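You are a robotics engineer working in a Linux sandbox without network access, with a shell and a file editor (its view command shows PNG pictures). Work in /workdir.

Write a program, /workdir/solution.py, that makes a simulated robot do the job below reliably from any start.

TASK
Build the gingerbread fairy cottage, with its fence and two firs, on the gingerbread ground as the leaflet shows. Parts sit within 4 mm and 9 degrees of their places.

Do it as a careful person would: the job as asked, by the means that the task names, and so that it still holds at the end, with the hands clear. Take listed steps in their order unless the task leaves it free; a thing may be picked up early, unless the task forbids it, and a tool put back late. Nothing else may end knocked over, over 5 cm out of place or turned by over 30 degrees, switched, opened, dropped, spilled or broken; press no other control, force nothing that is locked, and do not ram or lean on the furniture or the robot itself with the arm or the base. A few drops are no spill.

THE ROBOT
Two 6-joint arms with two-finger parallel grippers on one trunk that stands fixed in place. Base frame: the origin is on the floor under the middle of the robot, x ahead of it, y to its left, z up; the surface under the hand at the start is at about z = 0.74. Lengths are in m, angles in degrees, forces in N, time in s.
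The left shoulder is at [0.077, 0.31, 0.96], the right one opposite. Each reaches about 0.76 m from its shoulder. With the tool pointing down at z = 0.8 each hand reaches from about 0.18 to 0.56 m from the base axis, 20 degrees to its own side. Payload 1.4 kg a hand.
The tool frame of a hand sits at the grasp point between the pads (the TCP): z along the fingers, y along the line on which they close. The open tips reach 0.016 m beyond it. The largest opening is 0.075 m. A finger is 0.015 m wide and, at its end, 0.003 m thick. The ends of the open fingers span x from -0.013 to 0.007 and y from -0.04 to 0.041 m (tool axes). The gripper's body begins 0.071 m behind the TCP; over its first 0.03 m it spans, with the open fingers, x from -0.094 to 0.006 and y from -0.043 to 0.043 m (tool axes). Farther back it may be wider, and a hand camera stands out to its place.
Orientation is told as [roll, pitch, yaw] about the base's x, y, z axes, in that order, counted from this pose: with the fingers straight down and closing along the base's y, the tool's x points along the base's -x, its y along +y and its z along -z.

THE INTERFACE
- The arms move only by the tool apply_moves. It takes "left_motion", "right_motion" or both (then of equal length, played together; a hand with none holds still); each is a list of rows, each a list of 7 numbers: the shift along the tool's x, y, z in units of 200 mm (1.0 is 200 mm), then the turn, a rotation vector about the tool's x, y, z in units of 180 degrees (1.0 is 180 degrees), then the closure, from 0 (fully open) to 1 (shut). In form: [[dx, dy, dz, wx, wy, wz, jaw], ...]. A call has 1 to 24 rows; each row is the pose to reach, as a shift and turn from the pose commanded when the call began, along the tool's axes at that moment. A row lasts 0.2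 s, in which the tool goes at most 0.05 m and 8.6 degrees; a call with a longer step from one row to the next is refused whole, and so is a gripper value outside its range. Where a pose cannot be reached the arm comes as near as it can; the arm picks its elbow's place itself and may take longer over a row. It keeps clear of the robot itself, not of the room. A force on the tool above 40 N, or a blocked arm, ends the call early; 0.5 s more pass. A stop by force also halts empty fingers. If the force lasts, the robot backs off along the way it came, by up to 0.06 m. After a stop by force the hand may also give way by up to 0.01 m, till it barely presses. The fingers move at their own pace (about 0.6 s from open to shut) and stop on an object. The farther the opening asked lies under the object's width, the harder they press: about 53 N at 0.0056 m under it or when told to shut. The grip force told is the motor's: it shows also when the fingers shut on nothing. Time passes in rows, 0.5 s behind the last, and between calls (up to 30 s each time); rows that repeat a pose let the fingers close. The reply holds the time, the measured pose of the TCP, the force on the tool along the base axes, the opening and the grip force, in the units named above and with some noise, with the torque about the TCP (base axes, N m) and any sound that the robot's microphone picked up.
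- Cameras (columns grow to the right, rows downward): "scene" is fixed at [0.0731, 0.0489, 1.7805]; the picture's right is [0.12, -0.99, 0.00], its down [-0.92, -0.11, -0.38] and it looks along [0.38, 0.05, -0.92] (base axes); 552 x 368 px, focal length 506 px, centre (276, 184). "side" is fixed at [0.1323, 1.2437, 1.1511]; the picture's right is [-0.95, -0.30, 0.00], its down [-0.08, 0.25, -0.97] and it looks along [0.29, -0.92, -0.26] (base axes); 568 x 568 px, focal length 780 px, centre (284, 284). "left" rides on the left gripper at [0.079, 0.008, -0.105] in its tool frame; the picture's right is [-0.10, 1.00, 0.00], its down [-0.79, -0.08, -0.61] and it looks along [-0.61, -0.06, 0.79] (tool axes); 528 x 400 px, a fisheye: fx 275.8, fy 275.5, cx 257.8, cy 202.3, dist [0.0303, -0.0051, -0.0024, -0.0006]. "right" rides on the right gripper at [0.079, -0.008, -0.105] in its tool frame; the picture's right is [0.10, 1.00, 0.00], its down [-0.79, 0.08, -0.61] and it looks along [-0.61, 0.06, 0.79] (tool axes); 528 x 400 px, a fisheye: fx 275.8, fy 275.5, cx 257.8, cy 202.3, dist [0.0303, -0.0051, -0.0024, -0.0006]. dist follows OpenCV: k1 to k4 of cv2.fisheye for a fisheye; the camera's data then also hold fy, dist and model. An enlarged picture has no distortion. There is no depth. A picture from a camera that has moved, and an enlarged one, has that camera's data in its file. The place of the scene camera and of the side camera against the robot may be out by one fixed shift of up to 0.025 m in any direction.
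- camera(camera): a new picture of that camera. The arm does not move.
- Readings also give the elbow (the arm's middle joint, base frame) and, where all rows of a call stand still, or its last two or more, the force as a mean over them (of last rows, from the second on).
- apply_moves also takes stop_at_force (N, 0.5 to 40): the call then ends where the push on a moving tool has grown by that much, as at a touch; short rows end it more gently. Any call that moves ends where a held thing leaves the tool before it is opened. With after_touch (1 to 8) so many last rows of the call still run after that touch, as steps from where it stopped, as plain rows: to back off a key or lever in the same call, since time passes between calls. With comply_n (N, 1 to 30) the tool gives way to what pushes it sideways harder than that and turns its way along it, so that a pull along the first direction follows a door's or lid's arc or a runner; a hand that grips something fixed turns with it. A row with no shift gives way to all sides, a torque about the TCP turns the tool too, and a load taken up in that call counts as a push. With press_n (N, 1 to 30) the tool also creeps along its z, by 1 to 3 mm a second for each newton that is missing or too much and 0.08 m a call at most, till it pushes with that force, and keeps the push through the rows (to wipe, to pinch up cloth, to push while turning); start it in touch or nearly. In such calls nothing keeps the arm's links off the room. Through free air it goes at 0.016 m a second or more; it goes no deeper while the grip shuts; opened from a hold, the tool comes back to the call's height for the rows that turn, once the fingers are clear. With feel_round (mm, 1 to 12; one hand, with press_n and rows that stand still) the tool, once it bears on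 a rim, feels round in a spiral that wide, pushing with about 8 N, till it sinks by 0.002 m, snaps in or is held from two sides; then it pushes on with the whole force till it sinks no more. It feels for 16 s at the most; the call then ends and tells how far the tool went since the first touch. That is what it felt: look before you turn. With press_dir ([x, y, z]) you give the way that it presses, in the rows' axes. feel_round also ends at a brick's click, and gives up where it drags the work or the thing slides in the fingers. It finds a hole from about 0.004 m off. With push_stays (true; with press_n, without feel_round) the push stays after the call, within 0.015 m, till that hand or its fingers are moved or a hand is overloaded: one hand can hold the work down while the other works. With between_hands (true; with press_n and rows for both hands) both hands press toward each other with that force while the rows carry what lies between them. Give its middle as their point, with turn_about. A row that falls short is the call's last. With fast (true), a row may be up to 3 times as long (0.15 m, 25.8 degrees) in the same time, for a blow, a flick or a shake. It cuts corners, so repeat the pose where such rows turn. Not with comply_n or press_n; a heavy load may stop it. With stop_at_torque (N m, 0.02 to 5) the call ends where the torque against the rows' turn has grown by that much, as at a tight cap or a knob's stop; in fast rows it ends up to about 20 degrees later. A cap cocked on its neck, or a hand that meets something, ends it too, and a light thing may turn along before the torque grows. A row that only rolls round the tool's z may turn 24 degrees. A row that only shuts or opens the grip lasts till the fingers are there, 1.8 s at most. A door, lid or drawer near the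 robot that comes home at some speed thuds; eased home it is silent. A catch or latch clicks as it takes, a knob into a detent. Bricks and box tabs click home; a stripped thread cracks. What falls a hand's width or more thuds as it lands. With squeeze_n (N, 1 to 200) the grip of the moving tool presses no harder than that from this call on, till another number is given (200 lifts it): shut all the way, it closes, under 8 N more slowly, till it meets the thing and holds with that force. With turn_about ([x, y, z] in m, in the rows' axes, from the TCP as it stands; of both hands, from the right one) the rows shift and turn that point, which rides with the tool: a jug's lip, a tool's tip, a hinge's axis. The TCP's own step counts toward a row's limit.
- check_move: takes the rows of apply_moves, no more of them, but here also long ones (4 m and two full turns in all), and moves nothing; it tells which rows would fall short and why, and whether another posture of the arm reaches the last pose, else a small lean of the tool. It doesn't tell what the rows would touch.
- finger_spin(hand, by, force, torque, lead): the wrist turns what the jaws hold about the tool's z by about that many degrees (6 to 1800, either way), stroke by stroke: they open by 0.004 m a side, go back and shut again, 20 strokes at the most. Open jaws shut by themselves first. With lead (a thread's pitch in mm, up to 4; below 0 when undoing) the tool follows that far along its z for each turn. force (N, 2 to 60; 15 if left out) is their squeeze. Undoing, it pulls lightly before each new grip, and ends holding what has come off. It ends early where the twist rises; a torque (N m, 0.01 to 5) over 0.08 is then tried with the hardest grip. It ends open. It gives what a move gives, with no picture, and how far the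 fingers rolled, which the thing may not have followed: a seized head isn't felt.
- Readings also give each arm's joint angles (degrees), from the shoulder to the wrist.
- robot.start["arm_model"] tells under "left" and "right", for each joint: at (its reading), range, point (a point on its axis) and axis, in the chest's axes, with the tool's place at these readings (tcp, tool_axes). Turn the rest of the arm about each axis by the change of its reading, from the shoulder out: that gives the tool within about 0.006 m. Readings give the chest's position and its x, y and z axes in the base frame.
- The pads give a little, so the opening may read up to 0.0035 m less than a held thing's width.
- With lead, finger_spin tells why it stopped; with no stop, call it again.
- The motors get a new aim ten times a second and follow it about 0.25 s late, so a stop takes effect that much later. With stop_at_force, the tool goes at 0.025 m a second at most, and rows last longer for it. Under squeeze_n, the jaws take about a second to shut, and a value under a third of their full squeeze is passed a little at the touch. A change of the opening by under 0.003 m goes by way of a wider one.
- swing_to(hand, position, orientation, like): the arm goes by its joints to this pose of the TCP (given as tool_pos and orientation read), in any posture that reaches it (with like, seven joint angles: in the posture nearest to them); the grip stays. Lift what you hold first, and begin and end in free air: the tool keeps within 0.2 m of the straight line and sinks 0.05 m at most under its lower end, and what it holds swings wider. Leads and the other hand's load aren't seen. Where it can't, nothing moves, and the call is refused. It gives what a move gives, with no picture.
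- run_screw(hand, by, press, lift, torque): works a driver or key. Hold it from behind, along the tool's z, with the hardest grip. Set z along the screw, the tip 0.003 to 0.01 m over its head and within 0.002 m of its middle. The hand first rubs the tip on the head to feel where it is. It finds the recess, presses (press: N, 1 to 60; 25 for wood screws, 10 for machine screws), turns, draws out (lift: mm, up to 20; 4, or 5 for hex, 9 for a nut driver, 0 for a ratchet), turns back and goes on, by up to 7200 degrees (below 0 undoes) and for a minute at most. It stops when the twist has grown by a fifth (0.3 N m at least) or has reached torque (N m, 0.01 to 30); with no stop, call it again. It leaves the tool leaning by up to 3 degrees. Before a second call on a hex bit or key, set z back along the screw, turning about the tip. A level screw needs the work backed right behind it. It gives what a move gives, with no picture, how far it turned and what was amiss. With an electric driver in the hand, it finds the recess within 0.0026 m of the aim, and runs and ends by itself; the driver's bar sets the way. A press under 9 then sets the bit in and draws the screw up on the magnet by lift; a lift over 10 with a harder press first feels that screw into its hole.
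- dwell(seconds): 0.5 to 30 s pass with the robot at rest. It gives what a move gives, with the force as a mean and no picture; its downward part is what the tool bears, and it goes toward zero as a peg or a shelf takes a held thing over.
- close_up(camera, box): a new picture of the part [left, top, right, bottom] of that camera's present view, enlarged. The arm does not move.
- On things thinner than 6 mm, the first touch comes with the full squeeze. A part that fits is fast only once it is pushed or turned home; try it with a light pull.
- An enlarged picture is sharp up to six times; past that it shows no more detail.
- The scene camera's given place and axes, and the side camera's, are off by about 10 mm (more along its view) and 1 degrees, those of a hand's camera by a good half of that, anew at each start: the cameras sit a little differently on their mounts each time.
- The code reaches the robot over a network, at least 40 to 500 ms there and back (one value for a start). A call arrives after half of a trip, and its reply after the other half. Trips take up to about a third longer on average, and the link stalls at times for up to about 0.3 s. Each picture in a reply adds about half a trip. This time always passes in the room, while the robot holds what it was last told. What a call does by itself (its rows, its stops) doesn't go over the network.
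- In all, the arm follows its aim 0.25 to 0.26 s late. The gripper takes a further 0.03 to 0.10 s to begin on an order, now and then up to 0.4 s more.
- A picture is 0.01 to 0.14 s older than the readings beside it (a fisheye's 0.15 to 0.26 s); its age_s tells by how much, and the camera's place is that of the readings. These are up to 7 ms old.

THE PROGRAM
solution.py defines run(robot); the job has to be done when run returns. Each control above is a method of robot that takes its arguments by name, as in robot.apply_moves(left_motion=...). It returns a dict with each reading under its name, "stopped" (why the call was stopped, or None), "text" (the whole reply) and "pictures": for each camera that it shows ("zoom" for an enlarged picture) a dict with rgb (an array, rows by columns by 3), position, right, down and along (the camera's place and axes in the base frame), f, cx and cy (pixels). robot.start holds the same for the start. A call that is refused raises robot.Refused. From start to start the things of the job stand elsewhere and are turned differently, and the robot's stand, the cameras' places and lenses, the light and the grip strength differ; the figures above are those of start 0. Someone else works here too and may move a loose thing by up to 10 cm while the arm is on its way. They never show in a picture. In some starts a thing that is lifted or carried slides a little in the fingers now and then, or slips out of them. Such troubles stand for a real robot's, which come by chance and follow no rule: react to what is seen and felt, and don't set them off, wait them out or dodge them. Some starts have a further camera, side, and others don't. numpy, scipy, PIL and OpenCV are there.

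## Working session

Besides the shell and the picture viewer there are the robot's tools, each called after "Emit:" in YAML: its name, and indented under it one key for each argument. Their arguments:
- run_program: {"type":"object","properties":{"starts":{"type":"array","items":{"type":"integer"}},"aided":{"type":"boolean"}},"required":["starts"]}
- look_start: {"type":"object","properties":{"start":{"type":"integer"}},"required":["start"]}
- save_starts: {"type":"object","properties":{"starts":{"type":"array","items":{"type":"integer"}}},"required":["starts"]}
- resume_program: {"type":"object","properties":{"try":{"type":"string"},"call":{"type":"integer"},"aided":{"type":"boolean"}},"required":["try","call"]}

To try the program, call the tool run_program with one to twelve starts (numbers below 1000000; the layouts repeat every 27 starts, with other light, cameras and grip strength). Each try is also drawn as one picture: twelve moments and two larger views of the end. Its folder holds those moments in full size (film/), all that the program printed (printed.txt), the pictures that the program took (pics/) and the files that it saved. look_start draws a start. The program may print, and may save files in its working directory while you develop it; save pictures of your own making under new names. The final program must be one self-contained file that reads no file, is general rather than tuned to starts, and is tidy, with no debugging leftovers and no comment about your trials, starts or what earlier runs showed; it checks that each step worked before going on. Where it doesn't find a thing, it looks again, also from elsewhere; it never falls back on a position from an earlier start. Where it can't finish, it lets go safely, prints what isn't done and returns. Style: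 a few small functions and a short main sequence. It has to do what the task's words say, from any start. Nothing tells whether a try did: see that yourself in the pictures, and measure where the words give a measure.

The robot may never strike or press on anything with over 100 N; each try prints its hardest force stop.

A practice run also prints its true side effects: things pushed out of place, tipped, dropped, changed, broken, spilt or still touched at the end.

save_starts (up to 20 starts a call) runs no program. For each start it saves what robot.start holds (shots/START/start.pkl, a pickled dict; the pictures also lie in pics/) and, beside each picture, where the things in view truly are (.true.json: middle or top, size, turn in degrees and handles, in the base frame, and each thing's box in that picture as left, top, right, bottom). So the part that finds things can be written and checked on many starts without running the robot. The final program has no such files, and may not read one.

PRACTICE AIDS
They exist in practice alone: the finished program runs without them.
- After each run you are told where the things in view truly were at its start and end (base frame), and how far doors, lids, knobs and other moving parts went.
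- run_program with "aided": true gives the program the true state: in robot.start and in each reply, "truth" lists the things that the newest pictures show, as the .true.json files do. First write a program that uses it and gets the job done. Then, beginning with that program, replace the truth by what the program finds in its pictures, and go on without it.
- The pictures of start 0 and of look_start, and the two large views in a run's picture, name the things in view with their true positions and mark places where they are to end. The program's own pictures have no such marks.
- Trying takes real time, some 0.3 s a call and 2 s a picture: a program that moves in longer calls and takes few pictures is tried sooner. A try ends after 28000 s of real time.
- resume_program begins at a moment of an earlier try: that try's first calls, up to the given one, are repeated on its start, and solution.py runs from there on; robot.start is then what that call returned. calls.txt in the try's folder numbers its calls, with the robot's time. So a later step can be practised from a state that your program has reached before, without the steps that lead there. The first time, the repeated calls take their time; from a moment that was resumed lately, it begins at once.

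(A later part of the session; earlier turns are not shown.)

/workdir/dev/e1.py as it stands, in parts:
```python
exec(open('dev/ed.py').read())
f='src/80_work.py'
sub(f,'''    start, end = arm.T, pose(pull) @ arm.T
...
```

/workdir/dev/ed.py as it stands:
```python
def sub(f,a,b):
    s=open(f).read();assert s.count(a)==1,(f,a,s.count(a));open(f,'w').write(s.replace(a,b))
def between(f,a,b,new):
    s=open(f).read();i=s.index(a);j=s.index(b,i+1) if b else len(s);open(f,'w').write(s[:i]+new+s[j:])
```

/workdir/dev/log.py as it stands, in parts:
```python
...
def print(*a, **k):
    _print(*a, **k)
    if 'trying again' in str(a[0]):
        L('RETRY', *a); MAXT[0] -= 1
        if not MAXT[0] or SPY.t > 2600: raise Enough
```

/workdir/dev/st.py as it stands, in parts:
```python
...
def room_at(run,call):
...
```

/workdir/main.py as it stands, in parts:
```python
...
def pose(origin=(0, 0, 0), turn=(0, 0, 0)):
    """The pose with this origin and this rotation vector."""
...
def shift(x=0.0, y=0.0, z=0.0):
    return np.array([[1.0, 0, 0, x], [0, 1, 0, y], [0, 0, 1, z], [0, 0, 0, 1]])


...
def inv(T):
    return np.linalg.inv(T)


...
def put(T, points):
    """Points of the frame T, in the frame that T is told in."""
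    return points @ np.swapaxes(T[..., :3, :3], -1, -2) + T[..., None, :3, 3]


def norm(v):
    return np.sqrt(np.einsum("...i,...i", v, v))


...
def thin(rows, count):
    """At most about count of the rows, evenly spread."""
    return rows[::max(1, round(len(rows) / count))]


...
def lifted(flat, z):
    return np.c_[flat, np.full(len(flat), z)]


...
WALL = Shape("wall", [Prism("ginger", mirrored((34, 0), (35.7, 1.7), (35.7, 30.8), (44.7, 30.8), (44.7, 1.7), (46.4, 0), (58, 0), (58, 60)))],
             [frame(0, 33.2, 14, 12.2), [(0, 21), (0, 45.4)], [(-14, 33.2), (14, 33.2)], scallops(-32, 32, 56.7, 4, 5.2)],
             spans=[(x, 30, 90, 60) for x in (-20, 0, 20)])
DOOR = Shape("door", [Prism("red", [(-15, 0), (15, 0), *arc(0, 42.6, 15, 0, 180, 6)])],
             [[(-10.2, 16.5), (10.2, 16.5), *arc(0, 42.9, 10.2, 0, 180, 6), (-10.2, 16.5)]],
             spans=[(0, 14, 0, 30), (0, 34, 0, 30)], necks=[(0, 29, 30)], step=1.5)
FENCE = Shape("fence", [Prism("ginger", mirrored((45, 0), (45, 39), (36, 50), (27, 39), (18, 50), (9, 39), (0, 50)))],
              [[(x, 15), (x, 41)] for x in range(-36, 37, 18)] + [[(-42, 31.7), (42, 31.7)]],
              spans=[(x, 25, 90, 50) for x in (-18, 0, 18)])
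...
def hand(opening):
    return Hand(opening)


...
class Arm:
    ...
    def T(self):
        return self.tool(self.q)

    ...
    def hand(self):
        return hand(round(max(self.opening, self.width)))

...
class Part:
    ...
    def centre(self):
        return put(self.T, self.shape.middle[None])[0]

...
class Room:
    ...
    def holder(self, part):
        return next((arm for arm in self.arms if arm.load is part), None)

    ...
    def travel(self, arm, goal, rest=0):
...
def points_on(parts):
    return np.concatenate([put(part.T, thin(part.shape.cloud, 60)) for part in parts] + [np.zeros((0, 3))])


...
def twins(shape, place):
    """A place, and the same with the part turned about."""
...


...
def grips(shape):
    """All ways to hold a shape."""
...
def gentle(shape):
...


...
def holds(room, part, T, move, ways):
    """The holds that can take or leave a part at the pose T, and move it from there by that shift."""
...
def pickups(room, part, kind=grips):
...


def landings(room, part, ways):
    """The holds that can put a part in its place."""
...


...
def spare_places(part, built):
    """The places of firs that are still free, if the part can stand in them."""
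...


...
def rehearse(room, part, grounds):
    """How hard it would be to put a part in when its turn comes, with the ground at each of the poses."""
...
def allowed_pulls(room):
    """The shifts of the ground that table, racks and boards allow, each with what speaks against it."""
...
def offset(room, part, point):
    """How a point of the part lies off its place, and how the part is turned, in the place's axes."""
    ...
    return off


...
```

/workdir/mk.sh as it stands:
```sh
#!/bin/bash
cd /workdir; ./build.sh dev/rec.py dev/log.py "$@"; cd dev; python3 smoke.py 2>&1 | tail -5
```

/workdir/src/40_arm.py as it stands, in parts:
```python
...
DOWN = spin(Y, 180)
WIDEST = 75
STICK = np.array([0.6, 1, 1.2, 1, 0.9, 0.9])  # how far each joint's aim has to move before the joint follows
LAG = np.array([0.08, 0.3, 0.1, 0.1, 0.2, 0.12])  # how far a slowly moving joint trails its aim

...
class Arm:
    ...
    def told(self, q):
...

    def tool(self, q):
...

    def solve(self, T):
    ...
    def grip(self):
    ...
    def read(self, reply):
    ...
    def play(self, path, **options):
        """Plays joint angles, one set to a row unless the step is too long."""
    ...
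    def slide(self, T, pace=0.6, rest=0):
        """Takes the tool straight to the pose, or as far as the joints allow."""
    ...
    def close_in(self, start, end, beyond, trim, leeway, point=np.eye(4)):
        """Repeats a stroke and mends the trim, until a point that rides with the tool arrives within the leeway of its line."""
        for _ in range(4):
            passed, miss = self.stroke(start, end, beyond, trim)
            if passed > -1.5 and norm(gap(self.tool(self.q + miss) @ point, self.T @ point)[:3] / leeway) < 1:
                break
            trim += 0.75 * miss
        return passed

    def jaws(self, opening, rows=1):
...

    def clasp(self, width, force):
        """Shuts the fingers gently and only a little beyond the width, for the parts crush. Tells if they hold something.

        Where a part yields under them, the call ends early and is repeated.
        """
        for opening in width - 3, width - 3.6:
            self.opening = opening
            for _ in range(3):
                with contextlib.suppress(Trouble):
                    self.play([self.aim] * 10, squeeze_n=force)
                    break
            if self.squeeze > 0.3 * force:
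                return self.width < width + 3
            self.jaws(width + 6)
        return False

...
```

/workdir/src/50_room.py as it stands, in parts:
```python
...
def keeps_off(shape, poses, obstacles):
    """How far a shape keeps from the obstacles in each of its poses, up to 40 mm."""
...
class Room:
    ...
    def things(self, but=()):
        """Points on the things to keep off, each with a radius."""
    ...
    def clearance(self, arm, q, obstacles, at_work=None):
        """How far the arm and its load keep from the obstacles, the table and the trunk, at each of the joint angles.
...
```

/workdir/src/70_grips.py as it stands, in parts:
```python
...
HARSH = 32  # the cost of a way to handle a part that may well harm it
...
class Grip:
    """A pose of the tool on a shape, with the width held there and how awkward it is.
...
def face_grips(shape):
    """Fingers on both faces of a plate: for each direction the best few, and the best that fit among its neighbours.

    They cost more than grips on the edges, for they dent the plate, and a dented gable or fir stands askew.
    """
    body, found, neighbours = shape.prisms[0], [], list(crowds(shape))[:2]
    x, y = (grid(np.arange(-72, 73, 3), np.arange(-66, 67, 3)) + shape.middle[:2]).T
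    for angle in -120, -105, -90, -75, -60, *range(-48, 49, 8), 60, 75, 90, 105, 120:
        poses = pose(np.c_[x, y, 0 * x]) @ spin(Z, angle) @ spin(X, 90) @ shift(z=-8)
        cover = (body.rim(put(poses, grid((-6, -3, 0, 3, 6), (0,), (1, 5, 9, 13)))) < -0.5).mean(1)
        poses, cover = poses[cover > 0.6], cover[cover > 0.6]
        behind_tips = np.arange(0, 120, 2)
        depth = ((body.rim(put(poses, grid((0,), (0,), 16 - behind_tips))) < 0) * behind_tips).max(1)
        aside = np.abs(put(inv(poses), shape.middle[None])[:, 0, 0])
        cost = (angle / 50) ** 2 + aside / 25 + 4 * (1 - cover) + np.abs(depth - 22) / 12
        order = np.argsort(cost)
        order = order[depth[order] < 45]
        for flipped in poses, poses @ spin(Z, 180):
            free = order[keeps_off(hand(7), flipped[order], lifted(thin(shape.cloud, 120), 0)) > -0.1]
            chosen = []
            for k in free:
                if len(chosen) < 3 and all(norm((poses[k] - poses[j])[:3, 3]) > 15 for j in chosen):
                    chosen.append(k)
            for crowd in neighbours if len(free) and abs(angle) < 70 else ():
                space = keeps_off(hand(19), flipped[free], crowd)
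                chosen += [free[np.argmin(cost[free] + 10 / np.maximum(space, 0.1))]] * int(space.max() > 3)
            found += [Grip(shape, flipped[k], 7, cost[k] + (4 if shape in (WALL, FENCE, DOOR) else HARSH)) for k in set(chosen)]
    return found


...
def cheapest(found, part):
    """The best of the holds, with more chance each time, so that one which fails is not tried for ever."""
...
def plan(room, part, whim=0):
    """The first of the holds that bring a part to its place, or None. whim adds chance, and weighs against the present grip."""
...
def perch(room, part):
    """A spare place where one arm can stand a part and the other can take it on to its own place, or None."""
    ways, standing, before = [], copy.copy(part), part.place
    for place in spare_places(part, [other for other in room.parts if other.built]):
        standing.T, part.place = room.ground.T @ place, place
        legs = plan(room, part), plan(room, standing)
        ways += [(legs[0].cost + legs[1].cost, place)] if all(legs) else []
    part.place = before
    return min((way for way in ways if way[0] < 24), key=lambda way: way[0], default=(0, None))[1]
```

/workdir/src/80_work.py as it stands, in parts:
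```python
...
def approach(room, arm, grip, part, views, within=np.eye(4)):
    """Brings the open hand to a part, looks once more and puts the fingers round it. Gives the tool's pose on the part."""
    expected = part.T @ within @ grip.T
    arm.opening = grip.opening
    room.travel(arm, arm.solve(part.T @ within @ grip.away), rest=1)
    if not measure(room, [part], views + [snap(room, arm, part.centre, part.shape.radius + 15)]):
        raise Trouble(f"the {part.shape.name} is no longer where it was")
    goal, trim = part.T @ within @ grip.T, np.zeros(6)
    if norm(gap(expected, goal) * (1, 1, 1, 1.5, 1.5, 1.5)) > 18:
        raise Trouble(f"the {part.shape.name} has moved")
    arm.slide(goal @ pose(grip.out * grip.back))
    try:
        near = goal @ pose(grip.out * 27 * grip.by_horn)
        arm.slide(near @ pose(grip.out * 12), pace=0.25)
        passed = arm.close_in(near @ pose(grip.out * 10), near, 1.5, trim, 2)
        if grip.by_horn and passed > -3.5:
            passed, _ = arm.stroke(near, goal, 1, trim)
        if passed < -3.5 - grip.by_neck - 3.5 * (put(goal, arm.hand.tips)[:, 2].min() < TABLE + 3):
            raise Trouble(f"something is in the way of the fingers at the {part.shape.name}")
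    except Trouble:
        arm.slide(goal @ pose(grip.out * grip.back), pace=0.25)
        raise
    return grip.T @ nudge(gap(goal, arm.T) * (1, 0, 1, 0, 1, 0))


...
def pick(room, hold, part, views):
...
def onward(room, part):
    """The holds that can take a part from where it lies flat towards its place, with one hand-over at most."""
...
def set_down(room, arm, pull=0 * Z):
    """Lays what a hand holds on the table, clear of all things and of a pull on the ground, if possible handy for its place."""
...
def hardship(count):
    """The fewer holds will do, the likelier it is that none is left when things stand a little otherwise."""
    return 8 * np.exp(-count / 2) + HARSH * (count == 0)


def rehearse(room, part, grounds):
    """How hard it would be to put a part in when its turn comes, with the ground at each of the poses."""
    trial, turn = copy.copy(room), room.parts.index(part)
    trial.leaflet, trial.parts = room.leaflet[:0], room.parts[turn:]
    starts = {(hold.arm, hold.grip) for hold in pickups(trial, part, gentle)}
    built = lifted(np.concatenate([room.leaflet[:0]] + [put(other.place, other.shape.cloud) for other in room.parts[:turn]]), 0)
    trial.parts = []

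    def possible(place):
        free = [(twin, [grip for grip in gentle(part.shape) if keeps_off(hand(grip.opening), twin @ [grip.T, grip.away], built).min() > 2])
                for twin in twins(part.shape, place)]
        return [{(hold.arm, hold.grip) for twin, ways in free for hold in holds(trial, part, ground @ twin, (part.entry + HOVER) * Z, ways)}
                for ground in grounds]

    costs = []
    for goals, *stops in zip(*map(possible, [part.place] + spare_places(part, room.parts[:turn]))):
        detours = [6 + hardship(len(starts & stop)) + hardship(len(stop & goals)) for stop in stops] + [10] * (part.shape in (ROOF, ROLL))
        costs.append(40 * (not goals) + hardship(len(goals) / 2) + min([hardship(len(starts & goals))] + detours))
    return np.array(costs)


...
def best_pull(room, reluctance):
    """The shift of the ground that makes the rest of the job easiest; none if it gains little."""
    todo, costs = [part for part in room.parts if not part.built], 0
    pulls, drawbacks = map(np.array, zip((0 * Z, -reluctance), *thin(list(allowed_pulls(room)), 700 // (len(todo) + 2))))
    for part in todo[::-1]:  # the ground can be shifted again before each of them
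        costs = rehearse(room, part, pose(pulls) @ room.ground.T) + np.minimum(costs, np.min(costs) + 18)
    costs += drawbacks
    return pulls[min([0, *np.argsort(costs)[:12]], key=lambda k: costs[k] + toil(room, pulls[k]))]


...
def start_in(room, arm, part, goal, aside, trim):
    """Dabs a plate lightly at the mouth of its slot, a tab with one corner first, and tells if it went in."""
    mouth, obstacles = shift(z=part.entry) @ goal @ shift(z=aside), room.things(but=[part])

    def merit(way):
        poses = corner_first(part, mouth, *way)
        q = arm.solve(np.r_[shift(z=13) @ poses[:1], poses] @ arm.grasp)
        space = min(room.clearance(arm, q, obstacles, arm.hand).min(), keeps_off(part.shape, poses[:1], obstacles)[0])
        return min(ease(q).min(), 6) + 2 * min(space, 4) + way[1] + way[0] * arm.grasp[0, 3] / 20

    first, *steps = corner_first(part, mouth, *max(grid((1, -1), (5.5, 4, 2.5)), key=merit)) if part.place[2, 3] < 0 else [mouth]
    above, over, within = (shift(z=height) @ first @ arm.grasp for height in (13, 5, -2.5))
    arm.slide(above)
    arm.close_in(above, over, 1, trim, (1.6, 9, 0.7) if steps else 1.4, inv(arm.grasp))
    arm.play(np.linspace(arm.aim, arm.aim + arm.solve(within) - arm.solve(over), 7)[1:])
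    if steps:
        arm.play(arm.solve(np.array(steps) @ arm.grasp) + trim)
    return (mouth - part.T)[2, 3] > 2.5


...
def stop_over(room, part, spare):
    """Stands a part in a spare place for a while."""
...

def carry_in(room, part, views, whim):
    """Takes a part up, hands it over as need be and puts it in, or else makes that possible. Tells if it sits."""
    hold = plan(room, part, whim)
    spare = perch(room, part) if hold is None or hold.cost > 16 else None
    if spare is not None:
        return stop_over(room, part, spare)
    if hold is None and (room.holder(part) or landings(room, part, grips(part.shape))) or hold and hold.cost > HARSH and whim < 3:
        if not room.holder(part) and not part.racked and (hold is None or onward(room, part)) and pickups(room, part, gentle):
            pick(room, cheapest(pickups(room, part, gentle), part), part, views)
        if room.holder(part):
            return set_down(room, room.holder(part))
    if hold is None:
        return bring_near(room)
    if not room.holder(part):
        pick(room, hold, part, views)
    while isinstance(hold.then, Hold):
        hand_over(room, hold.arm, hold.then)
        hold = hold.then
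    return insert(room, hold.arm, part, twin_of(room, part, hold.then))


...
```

```bash
cd /workdir; python - <<'E'
exec(open('dev/ed.py').read())
sub('src/80_work.py','''    above, over, within = (shift(z=height) @ first @ arm.grasp for height in (13, 5, -2.5))
    arm.slide(above)
    arm.close_in(above, over, 1, trim, (1.6, 9, 0.7) if steps else 1.4, inv(arm.grasp))
    arm.play(np.linspace(arm.aim, arm.aim + arm.solve(within) - arm.solve(over), 7)[1:])
''','''    above, over = (shift(z=height) @ first @ arm.grasp for height in (13, 5))
    arm.slide(above)
    passed = arm.close_in(above, over, 1, trim, (1.6, 9, 0.7) if steps else 1.4, inv(arm.grasp))
    downward = arm.solve(shift(z=-1) @ over) - arm.solve(over)
    trim += downward * np.clip((arm.T - arm.tool(arm.aim - trim))[2, 3] - 0.5, -2, 6)  # friction and weight leave it high or low
    arm.play(np.linspace(arm.aim, arm.aim + downward * np.clip((9 if steps else 10) - passed, 5, 12), 7)[1:])
''')
sub('src/40_arm.py','''            trim += 0.75 * miss
''','''            trim += 0.75 * miss
            beyond += 1.5 * (-6 < passed < -1)
''')
sub('src/40_arm.py','''    def clasp(self, width, force):''','''    def poise(self):
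        """Opens the fingers anew until they stand just as they were told."""
        wanted = self.opening
        for _ in range(8):
            if abs(self.width - wanted) > 0.32:
                self.jaws(wanted + 4)
                self.jaws(wanted)

    def clasp(self, width, force):''')
sub('src/40_arm.py','for opening in width - 3, width - 3.6:','for opening in width - 3, width - 3.1, width - 3.35:')
sub('src/40_arm.py','WIDEST = 75\n','WIDEST = 75\nSTRIDE = 1.49  # fingers that shut gently do so in steps of this length\n')
sub('src/70_grips.py','''            found += [Grip(shape, flipped[k], 7, cost[k] + (4 if shape in (WALL, FENCE, DOOR) else HARSH)) for k in set(chosen)]''',
'''            found += [Grip(shape, flipped[k], 7, cost[k] + harm, gap=9 * STRIDE - 1) for k in set(chosen)]''')
sub('src/70_grips.py','''    They cost more than grips on the edges, for they dent the plate, and a dented gable or fir stands askew.
    """
''','''    They cost more than grips on the edges, for they dent the plate, and a dented gable or fir stands askew.
    The dent is least where one of the fingers' steps ends just inside the plate.
    """
    harm = 4 if shape in (WALL, FENCE, DOOR) else HARSH
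''')
sub('src/80_work.py','''    room.travel(arm, arm.solve(part.T @ within @ grip.away), rest=1)
''','''    room.travel(arm, arm.solve(part.T @ within @ grip.away), rest=1)
    if grip.width == 7:
        arm.poise()
''')
E
./mk.sh; grep -n "stroke passed -2.6" -B8 runs/041_start45/log.txt | head -12 | cut -c1-170;  grep -n "lay_on" runs/041_start45/log.txt | cut -c1-150; ./lg 041_start60 "built fence" 170 | grep -v "stroke\|measure\|seated" | head -40
```

```text
end t=47 calls=17 cpu=1 built=0 
267- 411    748 cpu  92 seated roof True [ 1.   0.7 -0.5 -0.3  0.2  0.2]
268- 411    748 cpu  92 STATE checked roof
269- 413    751 cpu  92 measure True [413] ridge roll [0.72] moved [ 2.8 -1.5 -0.8 -1.9 -0.3 -0. ]
270- 413    751 cpu  93 plan ridge roll  left w13 tips [  0.   -1.  -40.6] z [ 0.   -0.87 -0.5 ] cost 4.7;
271- 416    759 cpu  93 measure True [413, 416] ridge roll [0.79 0.77] moved [-4.2  2.2  2.7  0.9  0.6  0. ]
272- 419    764 cpu  93   stroke passed 0.4 sq 24.3/0 tool [ 0.1 -1.2  0.4 -0.3 -0.  -0.3] F [-0.8, 1.3, 1.3]
273- 420    767 cpu  93   clasp 12 -> 9.9 6.8
274- 425    775 cpu  93 measure True [424, 425] ridge roll [0.59 0.7 ] moved [-0.5  4.9  0.4  0.4  0.  -1. ] ground [0.67 0.55] moved [ 2.7  0.7  0.5 -0.  -0.1 -0.1]
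275: 427    779 cpu  93   stroke passed -2.6 sq 9.9/7 load [ 0.6  2.1 -2.9  0.8 -0.1  0.3] F [0.5, 0.1, 1.4]
233: 368    680 cpu  85   lay_on True [ 0.8 -1.4  0.5 -0.3 -0.4  0.3] F [0.0, 0.6, 1.3]
255: 399    733 cpu  88   lay_on True [ 1.   0.3  0.   0.2 -0.1 -0.2] F [0.4, 0.8, 1.7]
279: 430    788 cpu  93   lay_on False [-0.3  5.9  0.4 -0.2 -0.1  0. ] F [-1.0, 0.8, 2.2]
285: 438    803 cpu  93   lay_on False [-0.1  6.7  0.7 -0.3 -0.  -0. ] F [-1.0, 1.0, 0.6]
291: 446    818 cpu  94   lay_on False [ 0.5  6.   0.4 -0.2  0.1 -0. ] F [-6.7, 3.4, -0.4]
297: 454    833 cpu  94   lay_on False [-0.   6.2  0.  -0.2  0.2  0. ] F [2.3, -0.7, 2.4]
303: 462    848 cpu  94   lay_on False [-0.8  5.8  1.4 -0.3  0.1 -0.2] F [-8.5, 3.3, 0.1]
309: 470    863 cpu  94   lay_on True [ 1.   4.9 -0.2  0.  -0.1  0.2] F [-6.0, 2.2, 0.0]
 376 756 STATE built fence
 378 761 plan door 
 378 761 plan door right w30 tips [0 31.5 -4.8] z [0 -0.89 -0.45] cost 1.0;
 378 761 plan door left w7 tips [-6 32.5 0.] z [0 -1 0.] cost 24.9; right w30 tips [0 13.7 0.5] z [0 0.53 -0.85] cost 15.8; left w7 tips [0.9 25.4 0.] z [-0.64 -0.77 0.] 
 378 761 plan door right w30 tips [0 31.5 -4.8] z [0 -0.89 -0.45] cost 1.6;
 378 761 plan door 
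 378 761 pull [0 0 0.] [338.6 65.1] -162
 378 761 STATE drawn
 378 761 TRUE 
 382 795 plan door 
 382 795 plan door right w30 tips [0 30.1 -3.4] z [0 -0.95 -0.31] cost 0.7;
 382 795 plan door left w7 tips [-6 32.5 0.] z [0 -1 0.] cost 25.0; right w30 tips [0 13.7 0.5] z [0 0.53 -0.85] cost 15.8; left w7 tips [0.9 25.4 0.] z [-0.64 -0.77 0.] 
 382 795 plan door right w30 tips [0 31.5 -4.8] z [0 -0.89 -0.45] cost 1.5;
 382 795 plan door 
 382 795 pull [0 0 0.] [340.2 66.2] -161
 382 795 STATE drawn
 382 795 TRUE 
 386 827 plan door 
 386 827 plan door right w30 tips [0 31.5 -4.8] z [0 -0.89 -0.45] cost 1.0;
 386 827 plan door left w7 tips [-6 32.5 0.] z [0 -1 0.] cost 24.8; right w30 tips [0 14.3 -1.] z [0 0.28 -0.96] cost 15.3; left w7 tips [0.1 29.1 0.] z [-0.74 -0.67 0.] 
 386 827 plan door right w30 tips [0 31.5 -4.8] z [0 -0.89 -0.45] cost 1.6;
 386 827 plan door 
 386 827 pull [0 0 0.] [339.1 64.8] -162
 386 827 STATE drawn
 386 827 TRUE 
 390 859 plan door 
 390 859 plan door right w30 tips [0 30.1 -3.4] z [0 -0.95 -0.31] cost 0.7;
 390 859 plan door left w7 tips [-6 32.5 0.] z [0 -1 0.] cost 24.9; right w30 tips [0 13.7 0.5] z [0 0.53 -0.85] cost 15.8; left w7 tips [0.9 25.4 0.] z [-0.64 -0.77 0.] 
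 390 859 plan door right w30 tips [0 31.5 -4.8] z [0 -0.89 -0.45] cost 1.6;
 390 859 plan door 
 390 859 pull [0 0 0.] [339.4 64.5] -162
 390 859 STATE drawn
 390 859 TRUE 
 394 891 plan door 
 394 891 plan door right w30 tips [0 31.5 -4.8] z [0 -0.89 -0.45] cost 1.0;
 394 891 plan door left w7 tips [-6 32.5 0.] z [0 -1 0.] cost 24.9; right w30 tips [0 13.7 0.5] z [0 0.53 -0.85] cost 15.8; left w7 tips [0.9 25.4 0.] z [-0.64 -0.77 0.] 
 394 891 plan door right w30 tips [0 31.5 -4.8] z [0 -0.89 -0.45] cost 1.6;
 394 891 plan door 
 394 891 pull [0 0 0.] [338.9 63.1] -162
 394 891 STATE drawn
```

```bash
cd /workdir/dev; cat > t103.py <<'E'
from st import *
import sys,time
room=room_at(sys.argv[1],int(sys.argv[2]))
G=room.ground.T;print(G[:2,3],np.degrees(np.arctan2(G[1,0],G[0,0])),room.table,room.boards.min(0)[:2],room.boards.max(0)[:2])
print([(p.shape.name[:5],p.centre[:2].round().tolist()) for p in room.parts if not p.built])
part=next(p for p in room.parts if not p.built)
al=list(M.allowed_pulls(room));A={tuple((G[:2,3]+p[:2]).round()):c for p,c in al}
xs=sorted({k[0] for k in A}|{335,355,375,395,415,435,455});ys=G[1,3].round()+np.arange(-160,161,20)
print('     ',*[f'{y:5.0f}' for y in ys])
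for x in xs:
    c=M.rehearse(room,part,[pose((x-G[0,3],y-G[1,3],0))@G for y in ys])
    print(f'{x:5.0f}',*[f"{v:4.0f}{'*' if (x,y) in A else ' '}" for v,y in zip(c,ys)])
print(M.rehearse(room,part,[G]))
E
python t103.py 041_start60 376; grep "pull\|towed" ../runs/041_start60/log.txt | head -5 | cut -c1-150;grep "STATE built fence" ../runs/041_start83/log.txt;  grep "pull\|towed" ../runs/041_start83/log.txt | head -5 | cut -c1-150
```

```text
[338.6  65.1] -161.8622075808152 (array([ 218.6, -327.9]), array([576.5, 504. ])) [ 218.6 -299.7] [326.6 504. ]
[('door', [433.0, -193.0]), ('roof', [267.0, 443.0]), ('roof', [270.0, 293.0]), ('ridge', [367.0, -172.0]), ('forke', [484.0, -187.0]), ('forke', [513.0, -286.0]), ('point', [535.0, -171.0]), ('point', [563.0, -274.0])]
        -95   -75   -55   -35   -15     5    25    45    65    85   105   125   145   165   185   205   225
  335    0     0     0     2*    6*    6*    6*    6*    6     5*    5*    5*    5     5     5     5     5 
  355    0     0     2     6*    6*    6*    6*    6*    6     5*    5*    5*    5     5     5     5     5 
  375    0     2     6     6     6*    6*    6*    6*    6*    5*    5*    5*    5     5     5     5     5 
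  395    2     6     6     6     6*    6*    6*    6*    6*    5*    5*    5     5     5     5     5     5 
  415    6     6     6     6     6*    6*    6*    6*    5*    5*    5*    5*    5     5     5     5     5 
  435    6     6     6     6     6     6*    6*    6*    5*    5*    5*    5*    5     5     5     5     5 
  455    6     6     6     6     6     6*    6*    6*    5*    5*    5*    5*    5     5     5     5     5 
[5.9]
  73    143 cpu  45 pull [-68.9   0.    0. ] [403.9  62.3] -164
  94    210 cpu  45 towed ground [-76.9   0.    0. ] [329.1  62.2 753.9] [array([-0.2,  0.4,  0.2,  0. ,  0.2, -0.2]), array([-0.1,  0.4,  0.2, -0.3, 
  96    214 cpu  67 pull [0. 0. 0.] [339.4  64.8] -161
 378    761 cpu 119 pull [0. 0. 0.] [338.6  65.1] -162
 382    795 cpu 146 pull [0. 0. 0.] [340.2  66.2] -161
 434    890 cpu 119 STATE built fence
  84    160 cpu  44 pull [-177.6  -40.     0. ] [536.7 174.9] -176
 110    224 cpu  45 towed ground [-185.4  -41.8    0. ] [351.6 134.2 754.4] [array([-0. ,  0.4, -0.3, -0. ,  0.1, -0.1]), array([ 0.6,  0.2,  0.1, -0.
 112    228 cpu  61 pull [0. 0. 0.] [365.2 135.7] -173
 328    651 cpu  95 pull [ -8.7 -40.    0. ] [367.8 137.5] -173
 346    698 cpu  95 towed ground [-10.4 -47.8   0. ] [353.6  92.  753.6] [array([ 0.2,  0.4,  0.6, -0.7,  0.1,  0.3]), array([-0.4,  0.1,  0.5, -0.2, 
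```

```bash
cd /workdir/dev; grep -n "def things" -A8 ../src/50_room.py; grep -n "def clearance" -A22 ../src/50_room.py; cat > t104.py <<'E'
from st import *
import sys,time,copy
room=room_at(sys.argv[1],int(sys.argv[2]))
part=next(p for p in room.parts if not p.built);turn=room.parts.index(part)
print([(p.shape.name[:5],M.offset(room,p,p.shape.middle)) for p in room.parts[:turn]])
trial=copy.copy(room);trial.leaflet,trial.parts=room.leaflet[:0],[]
built=M.lifted(np.concatenate([put(o.place,o.shape.cloud) for o in room.parts[:turn]]),0)
starts={(h.arm,h.grip) for h in M.pickups(room,part)}
for twin in M.twins(part.shape,part.place):
    for h in M.holds(trial,part,room.ground.T@twin,25*Z,M.gentle(part.shape)):
        g=h.grip;s=M.keeps_off(hand(g.opening),twin@[g.T,g.away],built).min()
        if s>0:
            q=h.arm.solve(room.ground.T@twin@np.array([g.T,g.away]))
            print(h.arm.name,g.width,put(g.T,np.array([[0,0,16]]))[0],g.T[:3,2].round(2),f'{s:.1f}',room.clearance(h.arm,q,room.things(but=[part]),hand(g.opening)),(h.arm,g) in starts)
E
python t104.py 041_start60 376 | cut -c1-300;python t104.py 041_start83 434 | cut -c1-300
```

```text
113:    def things(self, but=()):
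114-        """Points on the things to keep off, each with a radius."""
115-        return lifted(np.concatenate([self.leaflet] + [put(part.T, part.shape.cloud) for part in self.known(but)]), 0)
116-
117-    def limbs(self, arm):
118-        """The same for an arm, as it stands and where it is bound."""
119-        poses = np.r_[[arm.T], arm.bound]
120-        return np.r_[lifted(put(poses, arm.hand.cloud).reshape(-1, 3), 0), lifted(arm.balls(arm.solve(poses)).reshape(-1, 3), 72)]
121-
125:    def clearance(self, arm, q, obstacles, at_work=None):
126-        """How far the arm and its load keep from the obstacles, the table and the trunk, at each of the joint angles.
127-
128-        Given a hand at_work, it is told for that hand without a load, and the fingertips may go low.
129-        """
130-        T, balls, gripper = arm.tool(q), arm.balls(q), at_work or arm.hand
131-        least, outer = keeps_off(gripper, T, obstacles), [gripper.corners] + ([] if at_work else [gripper.tips])
132-        if arm.load and not at_work:
133-            outer.append(put(inv(arm.grasp), thin(arm.load.shape.cloud, 80)))
134-            least = np.minimum(least, keeps_off(arm.load.shape, T @ inv(arm.grasp), obstacles))
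135-        x, y, z = np.moveaxis(put(T, np.concatenate(outer)), -1, 0)
136-        least = np.minimum(least, np.min([z - self.floor, x - 70, np.hypot(x - 70, np.abs(y) - 300) - 60, np.maximum(x - 150, z - 920)], (0, -1)))
137-        x, _, z = np.moveaxis(put(arm.told(q), GUARDED), -1, 0)
138-        least = np.minimum(least, np.hypot(np.maximum(x - 150, 0), np.maximum(z - 847, 0)).min(-1) - 34)
139-        least = np.minimum(least, balls[..., 2].min(-1) - 45 - self.floor)
140-        high = obstacles[obstacles[:, 2] > 830]
141-        high = np.r_[high[high[:, 3] > 0], thin(high, 150)]
142-        return np.minimum(least, (norm(balls[:, :, None] - high[:, :3]) - high[:, 3]).min((1, 2), initial=999) - 50)
143-
144-    def route(self, arm, goal):
145-        """Joint angles that lead clear of everything to the goal, or None. Near its ends the way may be as tight as they are."""
146-        ends, obstacles = np.array([arm.aim, goal]), self.obstacles(arm)
147-        tight = self.clearance(arm, ends, obstacles) - 2
[('doorw', array([ 0.7,  0.9,  0.1,  0.4,  0.1, -0.1])), ('windo', array([ 1.2,  0.9, -0.4, -0.4,  0.4,  0. ])), ('wall', array([ 0.1,  0.4,  0. ,  0.1, -0.2,  0. ])), ('wall', array([-0.4,  0.3, -0.4, -0.3,  0.1,  0. ])), ('fence', array([-1. ,  1.6, -0.5,  0.3,  0.3, -0.2]))]
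left 7 [-7.8 33.7  0. ] [ 0.5 -0.8  0. ] 5.5 [ 4.3 16.8] False
left 7 [-0.9 25.4  0. ] [ 0.6 -0.8  0. ] 3.6 [ 3.7 17.1] False
left 7 [ 2.1 31.4  0. ] [ 0.6 -0.8  0. ] 1.0 [ 1.1 13.8] False
left 7 [-0.1 29.1  0. ] [ 0.7 -0.7  0. ] 4.2 [ 3.3 18.1] False
left 7 [ 2.9 29.1  0. ] [ 0.7 -0.7  0. ] 2.8 [ 3.  16.6] False
left 7 [ 8.9 44.1  0. ] [ 0.7 -0.7  0. ] 1.2 [ 1.3 13.4] False
left 7 [-8.9 44.1  0. ] [-0.7 -0.7  0. ] 1.2 [ 1.3 13.4] False
left 7 [ 0.1 29.1  0. ] [-0.7 -0.7  0. ] 4.2 [ 3.3 18.1] False
left 7 [-2.9 29.1  0. ] [-0.7 -0.7  0. ] 2.8 [ 3.  16.6] False
left 7 [ 0.9 25.4  0. ] [-0.6 -0.8  0. ] 3.6 [ 3.7 17.1] False
left 7 [-2.1 31.4  0. ] [-0.6 -0.8  0. ] 1.0 [ 1.1 13.7] False
left 7 [ 7.8 33.7  0. ] [-0.5 -0.8  0. ] 5.5 [ 4.3 16.8] False
[('doorw', array([-0.1,  0.8, -0.6,  0.4, -0.2,  0.2])), ('windo', array([-0.1,  1.1, -2.3, -1.7, -0.1,  0.2])), ('wall', array([-0.2,  0.8,  0.4, -0.4,  0. ,  0.3])), ('wall', array([0.8, 0.1, 0.3, 0.4, 0.1, 0.1])), ('fence', array([-0.7,  2.5,  0.2,  0.1,  0.3, -0.2]))]
left 7 [-0.8 32.8  0. ] [ 0.3 -1.   0. ] 3.6 [4.1 9.8] False
left 7 [-3.8 17.8  0. ] [ 0.3 -1.   0. ] 5.1 [ 5.2 15.4] False
left 7 [-6.8 26.8  0. ] [ 0.3 -1.   0. ] 6.9 [ 7.4 15.5] False
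left 7 [-2.7 30.2  0. ] [ 0.4 -0.9  0. ] 4.6 [ 4.9 15. ] False
left 7 [ 1.2 33.7  0. ] [ 0.5 -0.8  0. ] 3.6 [ 3.9 13.9] False
left 7 [-1.8 18.7  0. ] [ 0.5 -0.8  0. ] 4.5 [ 4.9 19.9] False
left 7 [-7.8 33.7  0. ] [ 0.5 -0.8  0. ] 5.5 [ 5.5 16.7] False
left 7 [ 2.1 31.4  0. ] [ 0.6 -0.8  0. ] 3.5 [ 4.3 17.2] False
left 7 [-0.9 25.4  0. ] [ 0.6 -0.8  0. ] 3.6 [ 3.8 16.9] False
left 7 [ 2.1 31.4  0. ] [ 0.6 -0.8  0. ] 1.0 [ 1.3 14.2] False
left 7 [ 8.9 44.1  0. ] [ 0.7 -0.7  0. ] 2.7 [ 2.9 13.2] False
left 7 [-0.1 29.1  0. ] [ 0.7 -0.7  0. ] 4.2 [ 3.4 18. ] False
left 7 [ 2.9 29.1  0. ] [ 0.7 -0.7  0. ] 2.8 [ 3.2 17.1] False
left 7 [ 8.9 44.1  0. ] [ 0.7 -0.7  0. ] 1.2 [ 1.3 13.1] False
left 7 [-8.9 44.1  0. ] [-0.7 -0.7  0. ] 1.2 [ 1.3 13.1] False
left 7 [ 0.1 29.1  0. ] [-0.7 -0.7  0. ] 4.2 [ 3.4 17.9] False
left 7 [-2.9 29.1  0. ] [-0.7 -0.7  0. ] 2.8 [ 3.2 17.1] False
left 7 [-8.9 44.1  0. ] [-0.7 -0.7  0. ] 2.7 [ 2.9 13.2] False
left 7 [ 0.9 25.4  0. ] [-0.6 -0.8  0. ] 3.6 [ 3.8 16.8] False
left 7 [-2.1 31.4  0. ] [-0.6 -0.8  0. ] 1.0 [ 1.3 14.2] False
left 7 [-2.1 31.4  0. ] [-0.6 -0.8  0. ] 3.5 [ 4.3 17.1] False
left 7 [ 7.8 33.7  0. ] [-0.5 -0.8  0. ] 5.5 [ 5.5 16.7] False
left 7 [-1.2 33.7  0. ] [-0.5 -0.8  0. ] 3.6 [ 3.9 13.9] False
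left 7 [ 1.8 18.7  0. ] [-0.5 -0.8  0. ] 4.5 [ 4.9 19.8] False
left 7 [ 2.7 30.2  0. ] [-0.4 -0.9  0. ] 4.6 [ 4.9 15. ] False
left 7 [ 6.8 26.8  0. ] [-0.3 -1.   0. ] 6.9 [ 7.4 15.5] False
left 7 [ 3.8 17.8  0. ] [-0.3 -1.   0. ] 5.1 [ 5.2 15.4] False
left 7 [ 0.8 32.8  0. ] [-0.3 -1.   0. ] 3.6 [4.1 9.8] False
```

```bash
cd /workdir/dev; cat > t105.py <<'E'
from st import *
import sys,time,copy
room=room_at(sys.argv[1],int(sys.argv[2]))
part=next(p for p in room.parts if not p.built);turn=room.parts.index(part)
print('leaflet',room.leaflet.min(0),room.leaflet.max(0),part.centre)
trial=copy.copy(room);trial.leaflet,trial.parts=room.leaflet[:0],room.parts[turn:]
goals={(h.arm,h.grip) for h in M.landings(room,part,M.grips(part.shape))}
for h in M.pickups(trial,part):
    if (h.arm,h.grip) in goals:
        g=h.grip;q=h.arm.solve(part.T@np.array([g.T,g.away]))
        print(h.arm.name,g.T[:3,2].round(2),[(p.shape.name[:4],int(room.clearance(h.arm,q,M.lifted(M.points_on([p]),0),hand(g.opening)).min())) for p in [room.ground]+room.parts[:turn]])
for pl in M.spare_places(part,room.parts[:turn]):
    s=copy.copy(part);s.T=room.ground.T@pl
    print(s.centre,collections.Counter((h.arm.name,h.grip.width,round(abs(h.grip.T[0,2]),1)) for h in M.pickups(room,s)))
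print(collections.Counter((h.arm.name,h.grip.width,round(abs(h.grip.T[0,2]),1)) for h in M.pickups(room,part)))
print(collections.Counter((a.name,g.width,round(g.T[0,2],1),round(g.T[2,1])) for a,g in goals))
E
python t105.py 041_start60 376 | cut -c1-600;python t105.py 041_start83 434 | cut -c1-600; python -c "
from PIL import Image
import glob
a=[Image.open(sorted(glob.glob(f'/workdir/runs/041_start{n}/film/*'))[-1]) for n in (60,83)]
print([i.size for i in a],sorted(glob.glob('/workdir/runs/041_start60/film/*'))[-4:])"
```

```text
leaflet [ 597.7 -187.7  740. ] [ 733.5  512.3 1000. ] [ 432.6 -193.4  771.1]
left [ 0.6 -0.8  0. ] [('grou', 11), ('door', 11), ('wind', 3), ('wall', 11), ('wall', 1), ('fenc', 11)]
[264.5 -13.8 779.7] Counter({('right', 30, np.float64(0.0)): 14, ('left', 30, np.float64(0.0)): 9, ('left', 7, np.float64(0.1)): 4, ('left', 7, np.float64(0.0)): 3, ('right', 7, np.float64(0.0)): 3, ('right', 7, np.float64(0.1)): 3})
[231.5  77.4 779.7] Counter({('right', 30, np.float64(0.0)): 6, ('left', 30, np.float64(0.0)): 5})
Counter({('right', 7, np.float64(0.1)): 14, ('right', 7, np.float64(0.3)): 8, ('right', 7, np.float64(0.0)): 8, ('right', 7, np.float64(0.5)): 7, ('right', 30, np.float64(0.0)): 5, ('right', 7, np.float64(0.4)): 3, ('right', 7, np.float64(0.6)): 2, ('right', 7, np.float64(0.7)): 1})
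Counter({('left', 7, np.float64(0.7), -1): 2, ('left', 7, np.float64(-0.7), 1): 2, ('left', 7, np.float64(-0.5), 1): 1, ('left', 7, np.float64(0.5), -1): 1, ('left', 7, np.float64(0.6), -1): 1, ('left', 7, np.float64(-0.6), 1): 1})
leaflet [714.  -75.1 740. ] [ 831.   624.9 1000. ] [ 488.5 -130.9  772.8]
left [-0.6 -0.8  0. ] [('grou', 14), ('door', 14), ('wind', -10), ('wall', -1), ('wall', 14), ('fenc', 14)]
[279.5  38.2 779.2] Counter({('left', 30, np.float64(0.0)): 10, ('right', 30, np.float64(0.0)): 9, ('left', 7, np.float64(0.1)): 7, ('left', 7, np.float64(0.0)): 4, ('right', 7, np.float64(0.1)): 4, ('right', 7, np.float64(0.0)): 4})
[253.6 131.7 779.2] Counter({('left', 30, np.float64(0.0)): 12, ('right', 30, np.float64(0.0)): 7, ('left', 7, np.float64(0.1)): 3})
Counter({('right', 7, np.float64(0.1)): 14, ('right', 7, np.float64(0.3)): 8, ('right', 7, np.float64(0.0)): 8, ('right', 30, np.float64(0.0)): 5, ('right', 7, np.float64(0.5)): 3, ('right', 7, np.float64(0.4)): 2, ('right', 7, np.float64(0.6)): 2, ('right', 7, np.float64(0.7)): 1})
Counter({('left', 7, np.float64(0.3), 1): 3, ('left', 7, np.float64(-0.3), -1): 3, ('left', 7, np.float64(0.5), 1): 2, ('left', 7, np.float64(-0.7), 1): 2, ('left', 7, np.float64(0.7), -1): 2, ('left', 7, np.float64(-0.5), -1): 2, ('left', 7, np.float64(-0.6), -1): 1, ('left', 7, np.float64(-0.7), -1): 1, ('left', 7, np.float64(0.5), -1): 1, ('left', 7, np.float64(-0.4), -1): 1, ('left', 7, np.float64(0.7), 1): 1, ('left', 7, np.float64(0.6), 1): 1, ('left', 7, np.float64(-0.6), 1): 1, ('left', 7, np.float64(-0.5), 1): 1, ('left', 7, np.float64(0.4), 1): 1, ('left', 7, np.float64(0.6), -1): 1}
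[(640, 400), (640, 400)] ['/workdir/runs/041_start60/film/08_548s.png', '/workdir/runs/041_start60/film/09_688s.png', '/workdir/runs/041_start60/film/10_976s.png', '/workdir/runs/041_start60/film/11_1071s.png']
```

```bash
cd /workdir; python - <<'E'
exec(open('dev/ed.py').read())
sub('src/80_work.py','''    starts = {(hold.arm, hold.grip) for hold in pickups(trial, part, gentle)}
    built =''','''    takers = pickups(trial, part, gentle)
    tools = np.reshape([part.T @ hold.grip.T for hold in takers], (-1, 4, 4))
    built =''')
sub('src/80_work.py','''    for goals, *stops in zip(*map(possible, [part.place] + spare_places(part, room.parts[:turn]))):
''','''    for ground, goals, *stops in zip(grounds, *map(possible, [part.place] + spare_places(part, room.parts[:turn]))):
        spaces = keeps_off(hand(19), inv(ground) @ tools, thin(built, 400)) if takers else ()
        starts = {(hold.arm, hold.grip) for hold, space in zip(takers, spaces) if space > 15}
''')
sub('src/80_work.py','return 8 * np.exp(-count / 2)','return 12 * np.exp(-count / 2)')
E
./mk.sh; cd dev; python t103.py 041_start60 376;python t103.py 041_start83 434
```

```text
end t=47 calls=17 cpu=1 built=0 
[338.6  65.1] -161.8622075808152 (array([ 218.6, -327.9]), array([576.5, 504. ])) [ 218.6 -299.7] [326.6 504. ]
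[('door', [433.0, -193.0]), ('roof', [267.0, 443.0]), ('roof', [270.0, 293.0]), ('ridge', [367.0, -172.0]), ('forke', [484.0, -187.0]), ('forke', [513.0, -286.0]), ('point', [535.0, -171.0]), ('point', [563.0, -274.0])]
        -95   -75   -55   -35   -15     5    25    45    65    85   105   125   145   165   185   205   225
  335    3     5     5    10*   46*   46*   46*   46*   46     7*    7*    7*    6     6     6     7     7 
  355    5     5    10    46*   46*   46*   46*   46*   46     7*    7*    6*    6     6     6     7     7 
  375    5    10    46    46    46*   46*   46*   46*   46*   44*    6*    6*    6     6     6     6     7 
  395    8    46    46    46    46*   46*   46*   46*   45*    6*    6*    6     6     6     6     6     7 
  415   46    46    46    46    46*   46*   46*   46*    8*    6*    6*    6*    6     6     6     6     7 
  435   46    46    46    12    12     9*    9*    9*    6*    6*    6*    6*    6     6     6     6     6 
  455   46    46     9     8     8     8*    8*    8*    6*    6*    6*    6*    6     6     6     6     6 
[45.6]
[359.5 111.2] -166.29192273963386 (array([ 324.1, -272.1]), array([688.9, 663.9])) [ 324.1 -195.1] [501.6 663.9]
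[('door', [488.0, -131.0]), ('roof', [376.0, 453.0]), ('roof', [438.0, 613.0]), ('ridge', [605.0, -13.0]), ('forke', [539.0, -132.0]), ('forke', [554.0, -237.0]), ('point', [589.0, -125.0]), ('point', [605.0, -229.0])]
        -49   -29    -9    11    31    51    71    91   111   131   151   171   191   211   231   251   271
  335    1     5    46    46    46    46    46    44    44     7     7     7     7     7     7     7     7 
  355    5    46    46    46    46    46    46    44    44     8     6     6     6     7     7     7     7 
  359    8    46    46    46    46    46*   46*   44*   44     8*    6*    6     6     7     7     7     7 
  375   46    46    46    46    46    46    46    44    44     8     6     6     6     6     7     7     7 
  379   46    46    46    46    46    46*   46*   44*   44     7*    6*    6     6     6     7     7     7 
  395   46    46    46    46    46    46    46    44     7     6     6     6     6     6     7     7     7 
  399   46    46    46    46    46    46*   46*   44*    7*    6*    6*    6     6     6     7     7     7 
  415   46    46    46    46    46    46    46     7     6     6     6     6     6     6     7     7     7 
  419   46    46    46    46    46    46    46*    7*    6*    6*    6*    6     6     6     7     7     7 
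  435   46    46    46    46    46    46     8     6     6     6     6     6     6     6     7     7     7 
  439   46    15    12    12    12    12     7*    6*    6*    6*    6*    6     6     6     6     7     7 
  455   46     9     8     8     8     8     7     6     6     6     6     6     6     6     6     6     6 
  459   46     8     8     8     8     8     7     6*    6*    6*    6*    6     6     6     6     6     6 
[44.]
```

```bash
cd /workdir; python - <<'E'
exec(open('dev/ed.py').read())
between('src/80_work.py','def carry_in(','    if hold is None:\n        return bring_near','''def worth_laying_down(room, part, hold):
    """Whether a part that has no good way to its place might have one if it were laid on the table anew."""
    prospects = onward(room, part) if hold else landings(room, part, grips(part.shape))
    return room.holder(part) or not part.racked and prospects and pickups(room, part, gentle)


def carry_in(room, part, views, whim):
    """Takes a part up, hands it over as need be and puts it in, or else makes that possible. Tells if it sits."""
    hold = plan(room, part, whim)
    if hold is None or hold.cost > 16:
        cost, spare = perch(room, part)
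        if cost < (24 if hold or whim < 2 else 80):
            return stop_over(room, part, spare)
    if (hold is None or hold.cost > HARSH and whim < 3) and worth_laying_down(room, part, hold):
        if not room.holder(part):
            pick(room, cheapest(pickups(room, part, gentle), part), part, views)
        return set_down(room, room.holder(part))
''')
sub('src/70_grips.py','''can take it on to its own place, or None."""''','''can take it on to its own place, with the cost."""''')
sub('src/70_grips.py','''    return min((way for way in ways if way[0] < 24), key=lambda way: way[0], default=(0, None))[1]''','''    return min(ways, key=lambda way: way[0], default=(np.inf, None))''')
sub('src/80_work.py','''    costs += drawbacks
''','''    scatter = np.exp(-(norm(pulls[1:, None] - pulls) / 24) ** 2)  # a pull does not end just where it should
    costs[1:] = scatter @ costs / scatter.sum(1)
    costs += drawbacks
''')
E
grep -n "def carry_in" -A22 src/80_work.py | tail -12; ./mk.sh; ./lg 041_start46 "" 175 | grep -v "measure\|  stroke\|identify\| pose \|let_go\|STATE checked" | sed -n 1,200p | grep -n "plan\|RETRY\|TROUB\|built\|clasp\|pull\|False" | cut -d: -f2- | head -70
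```

```text
461-    if hold is None:
462-        return bring_near(room)
463-    if not room.holder(part):
464-        pick(room, hold, part, views)
465-    while isinstance(hold.then, Hold):
466-        hand_over(room, hold.arm, hold.then)
467-        hold = hold.then
468-    return insert(room, hold.arm, part, twin_of(room, part, hold.then))
469-
470-
471-def build(room, part, attempts=10):
472-    """Brings a part into its place from wherever it is, and tries again where a step does not work."""
end t=47 calls=17 cpu=1 built=0 
 90 160 pull [-94.6 0 0.] [523.3 86.4] -178
 113 219 pull [0 0 0.] [436.6 95.4] -173
 115 242 plan doorway gable left w31 tips [62.5 61.5 -4.8] z [0 -0.89 -0.45] cost 1.0;
 122 256 clasp 31 -> 29.8 8.3
 140 282 STATE built doorway gable
 142 288 plan window gable left w31 tips [-62.5 62.5 4.9] z [0 -0.81 0.59] cost 1.7;
 150 305 clasp 31 -> 30.1 7.5
 169 334 STATE built window gable
 181 357 plan wall left w7 tips [-9.3 43.7 0.] z [-0.41 -0.91 0.] cost 8.5;
 188 372 clasp 7 -> 5.7 9.0
 195 386 start_in TROUBLE the left arm is at the end of its reach
 196 388 carry_in TROUBLE the left arm is at the end of its reach
 196 388 RETRY the left arm is at the end of its reach; trying again
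 198 390 plan wall left w7 tips [-10.1 44 -0.5] z [-0.38 -0.92 -0.01] cost 26.6; right w60 tips [19.7 30 1.] z [-0.28 0 0.96] cost 19.7; left w7 tips [-19.2 47.2 0.] z [-0.53 
 209 417 clasp 60 -> 58.8 8.7
 227 445 clasp 7 -> 4.2 2.8
 254 492 STATE built wall
 264 509 plan wall left w7 tips [-0.8 43.3 0.] z [0.28 -0.96 0.] cost 6.7;
 271 526 clasp 7 -> 5.3 8.6
 293 561 STATE built wall
 295 565 plan fence right w7 tips [-8.1 24.4 0.] z [-0.64 -0.77 0.] cost 6.0;
 306 591 clasp 7 -> 4.4 4.6
 316 610 start_in False [-0.8 10.1 1.1 0 -0.3 -1.8] F [4.5, 9.6, 0.3]
 332 628 STATE built fence
 334 633 plan door 
 334 633 plan door right w30 tips [0 30.1 -3.4] z [0 -0.95 -0.31] cost 0.7;
 334 633 plan door left w7 tips [-6 32.5 0.] z [0 -1 0.] cost 6.9;
 334 633 plan door right w30 tips [0 31.5 -4.8] z [0 -0.89 -0.45] cost 1.1;
 334 633 plan door left w7 tips [-6 32.5 0.] z [0 -1 0.] cost 6.9;
 336 639 plan door right w30 tips [0 30.1 -3.4] z [0 -0.95 -0.31] cost 0.7;
 343 656 clasp 30 -> 28.5 7.9
 366 689 plan door left w7 tips [6 32.5 0.] z [0 -1 0.] cost 7.1;
 374 710 clasp 7 -> 5.0 8.9
 399 746 STATE built door
 399 746 pull [-67 -20 0.] [435.7 96.4] -174
 422 796 pull [0 0 0.] [384.6 69.1] -168
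 432 830 plan roof 
 432 830 pull [3.1 40 0.] [385.6 68.8] -168
 451 879 pull [-18.7 -40 0.] [387.4 103.6] -170
 473 930 pull [0 0 0.] [380.1 83.9] -168
 477 953 plan roof left w18 tips [-0.5 0.5 10.1] z [-0.46 0.46 -0.75] cost 3.9;
 483 967 clasp 18 -> 17.0 9.0
 498 987 STATE built roof
 504 998 plan roof left w18 tips [0 0 5.5] z [0 0 -1.] cost 0.7;
 511 1014 clasp 18 -> 17.3 7.2
 526 1034 STATE built roof
 532 1049 plan ridge roll right w13 tips [0 -1 -0.6] z [0 -0.87 -0.5] cost 3.4;
 539 1064 clasp 12 -> 10.9 3.7
 554 1082 STATE built ridge roll
 556 1086 plan forked fir half right w38 tips [0 62.1 -3.4] z [0 -0.95 -0.31] cost 0.8;
 563 1102 clasp 38 -> 37.9 5.7
 582 1131 STATE built forked fir half
 584 1136 plan forked fir half right w38 tips [0 61.3 1.8] z [0 -0.99 0.16] cost 0.5;
 591 1152 clasp 38 -> 38.4 4.9
```

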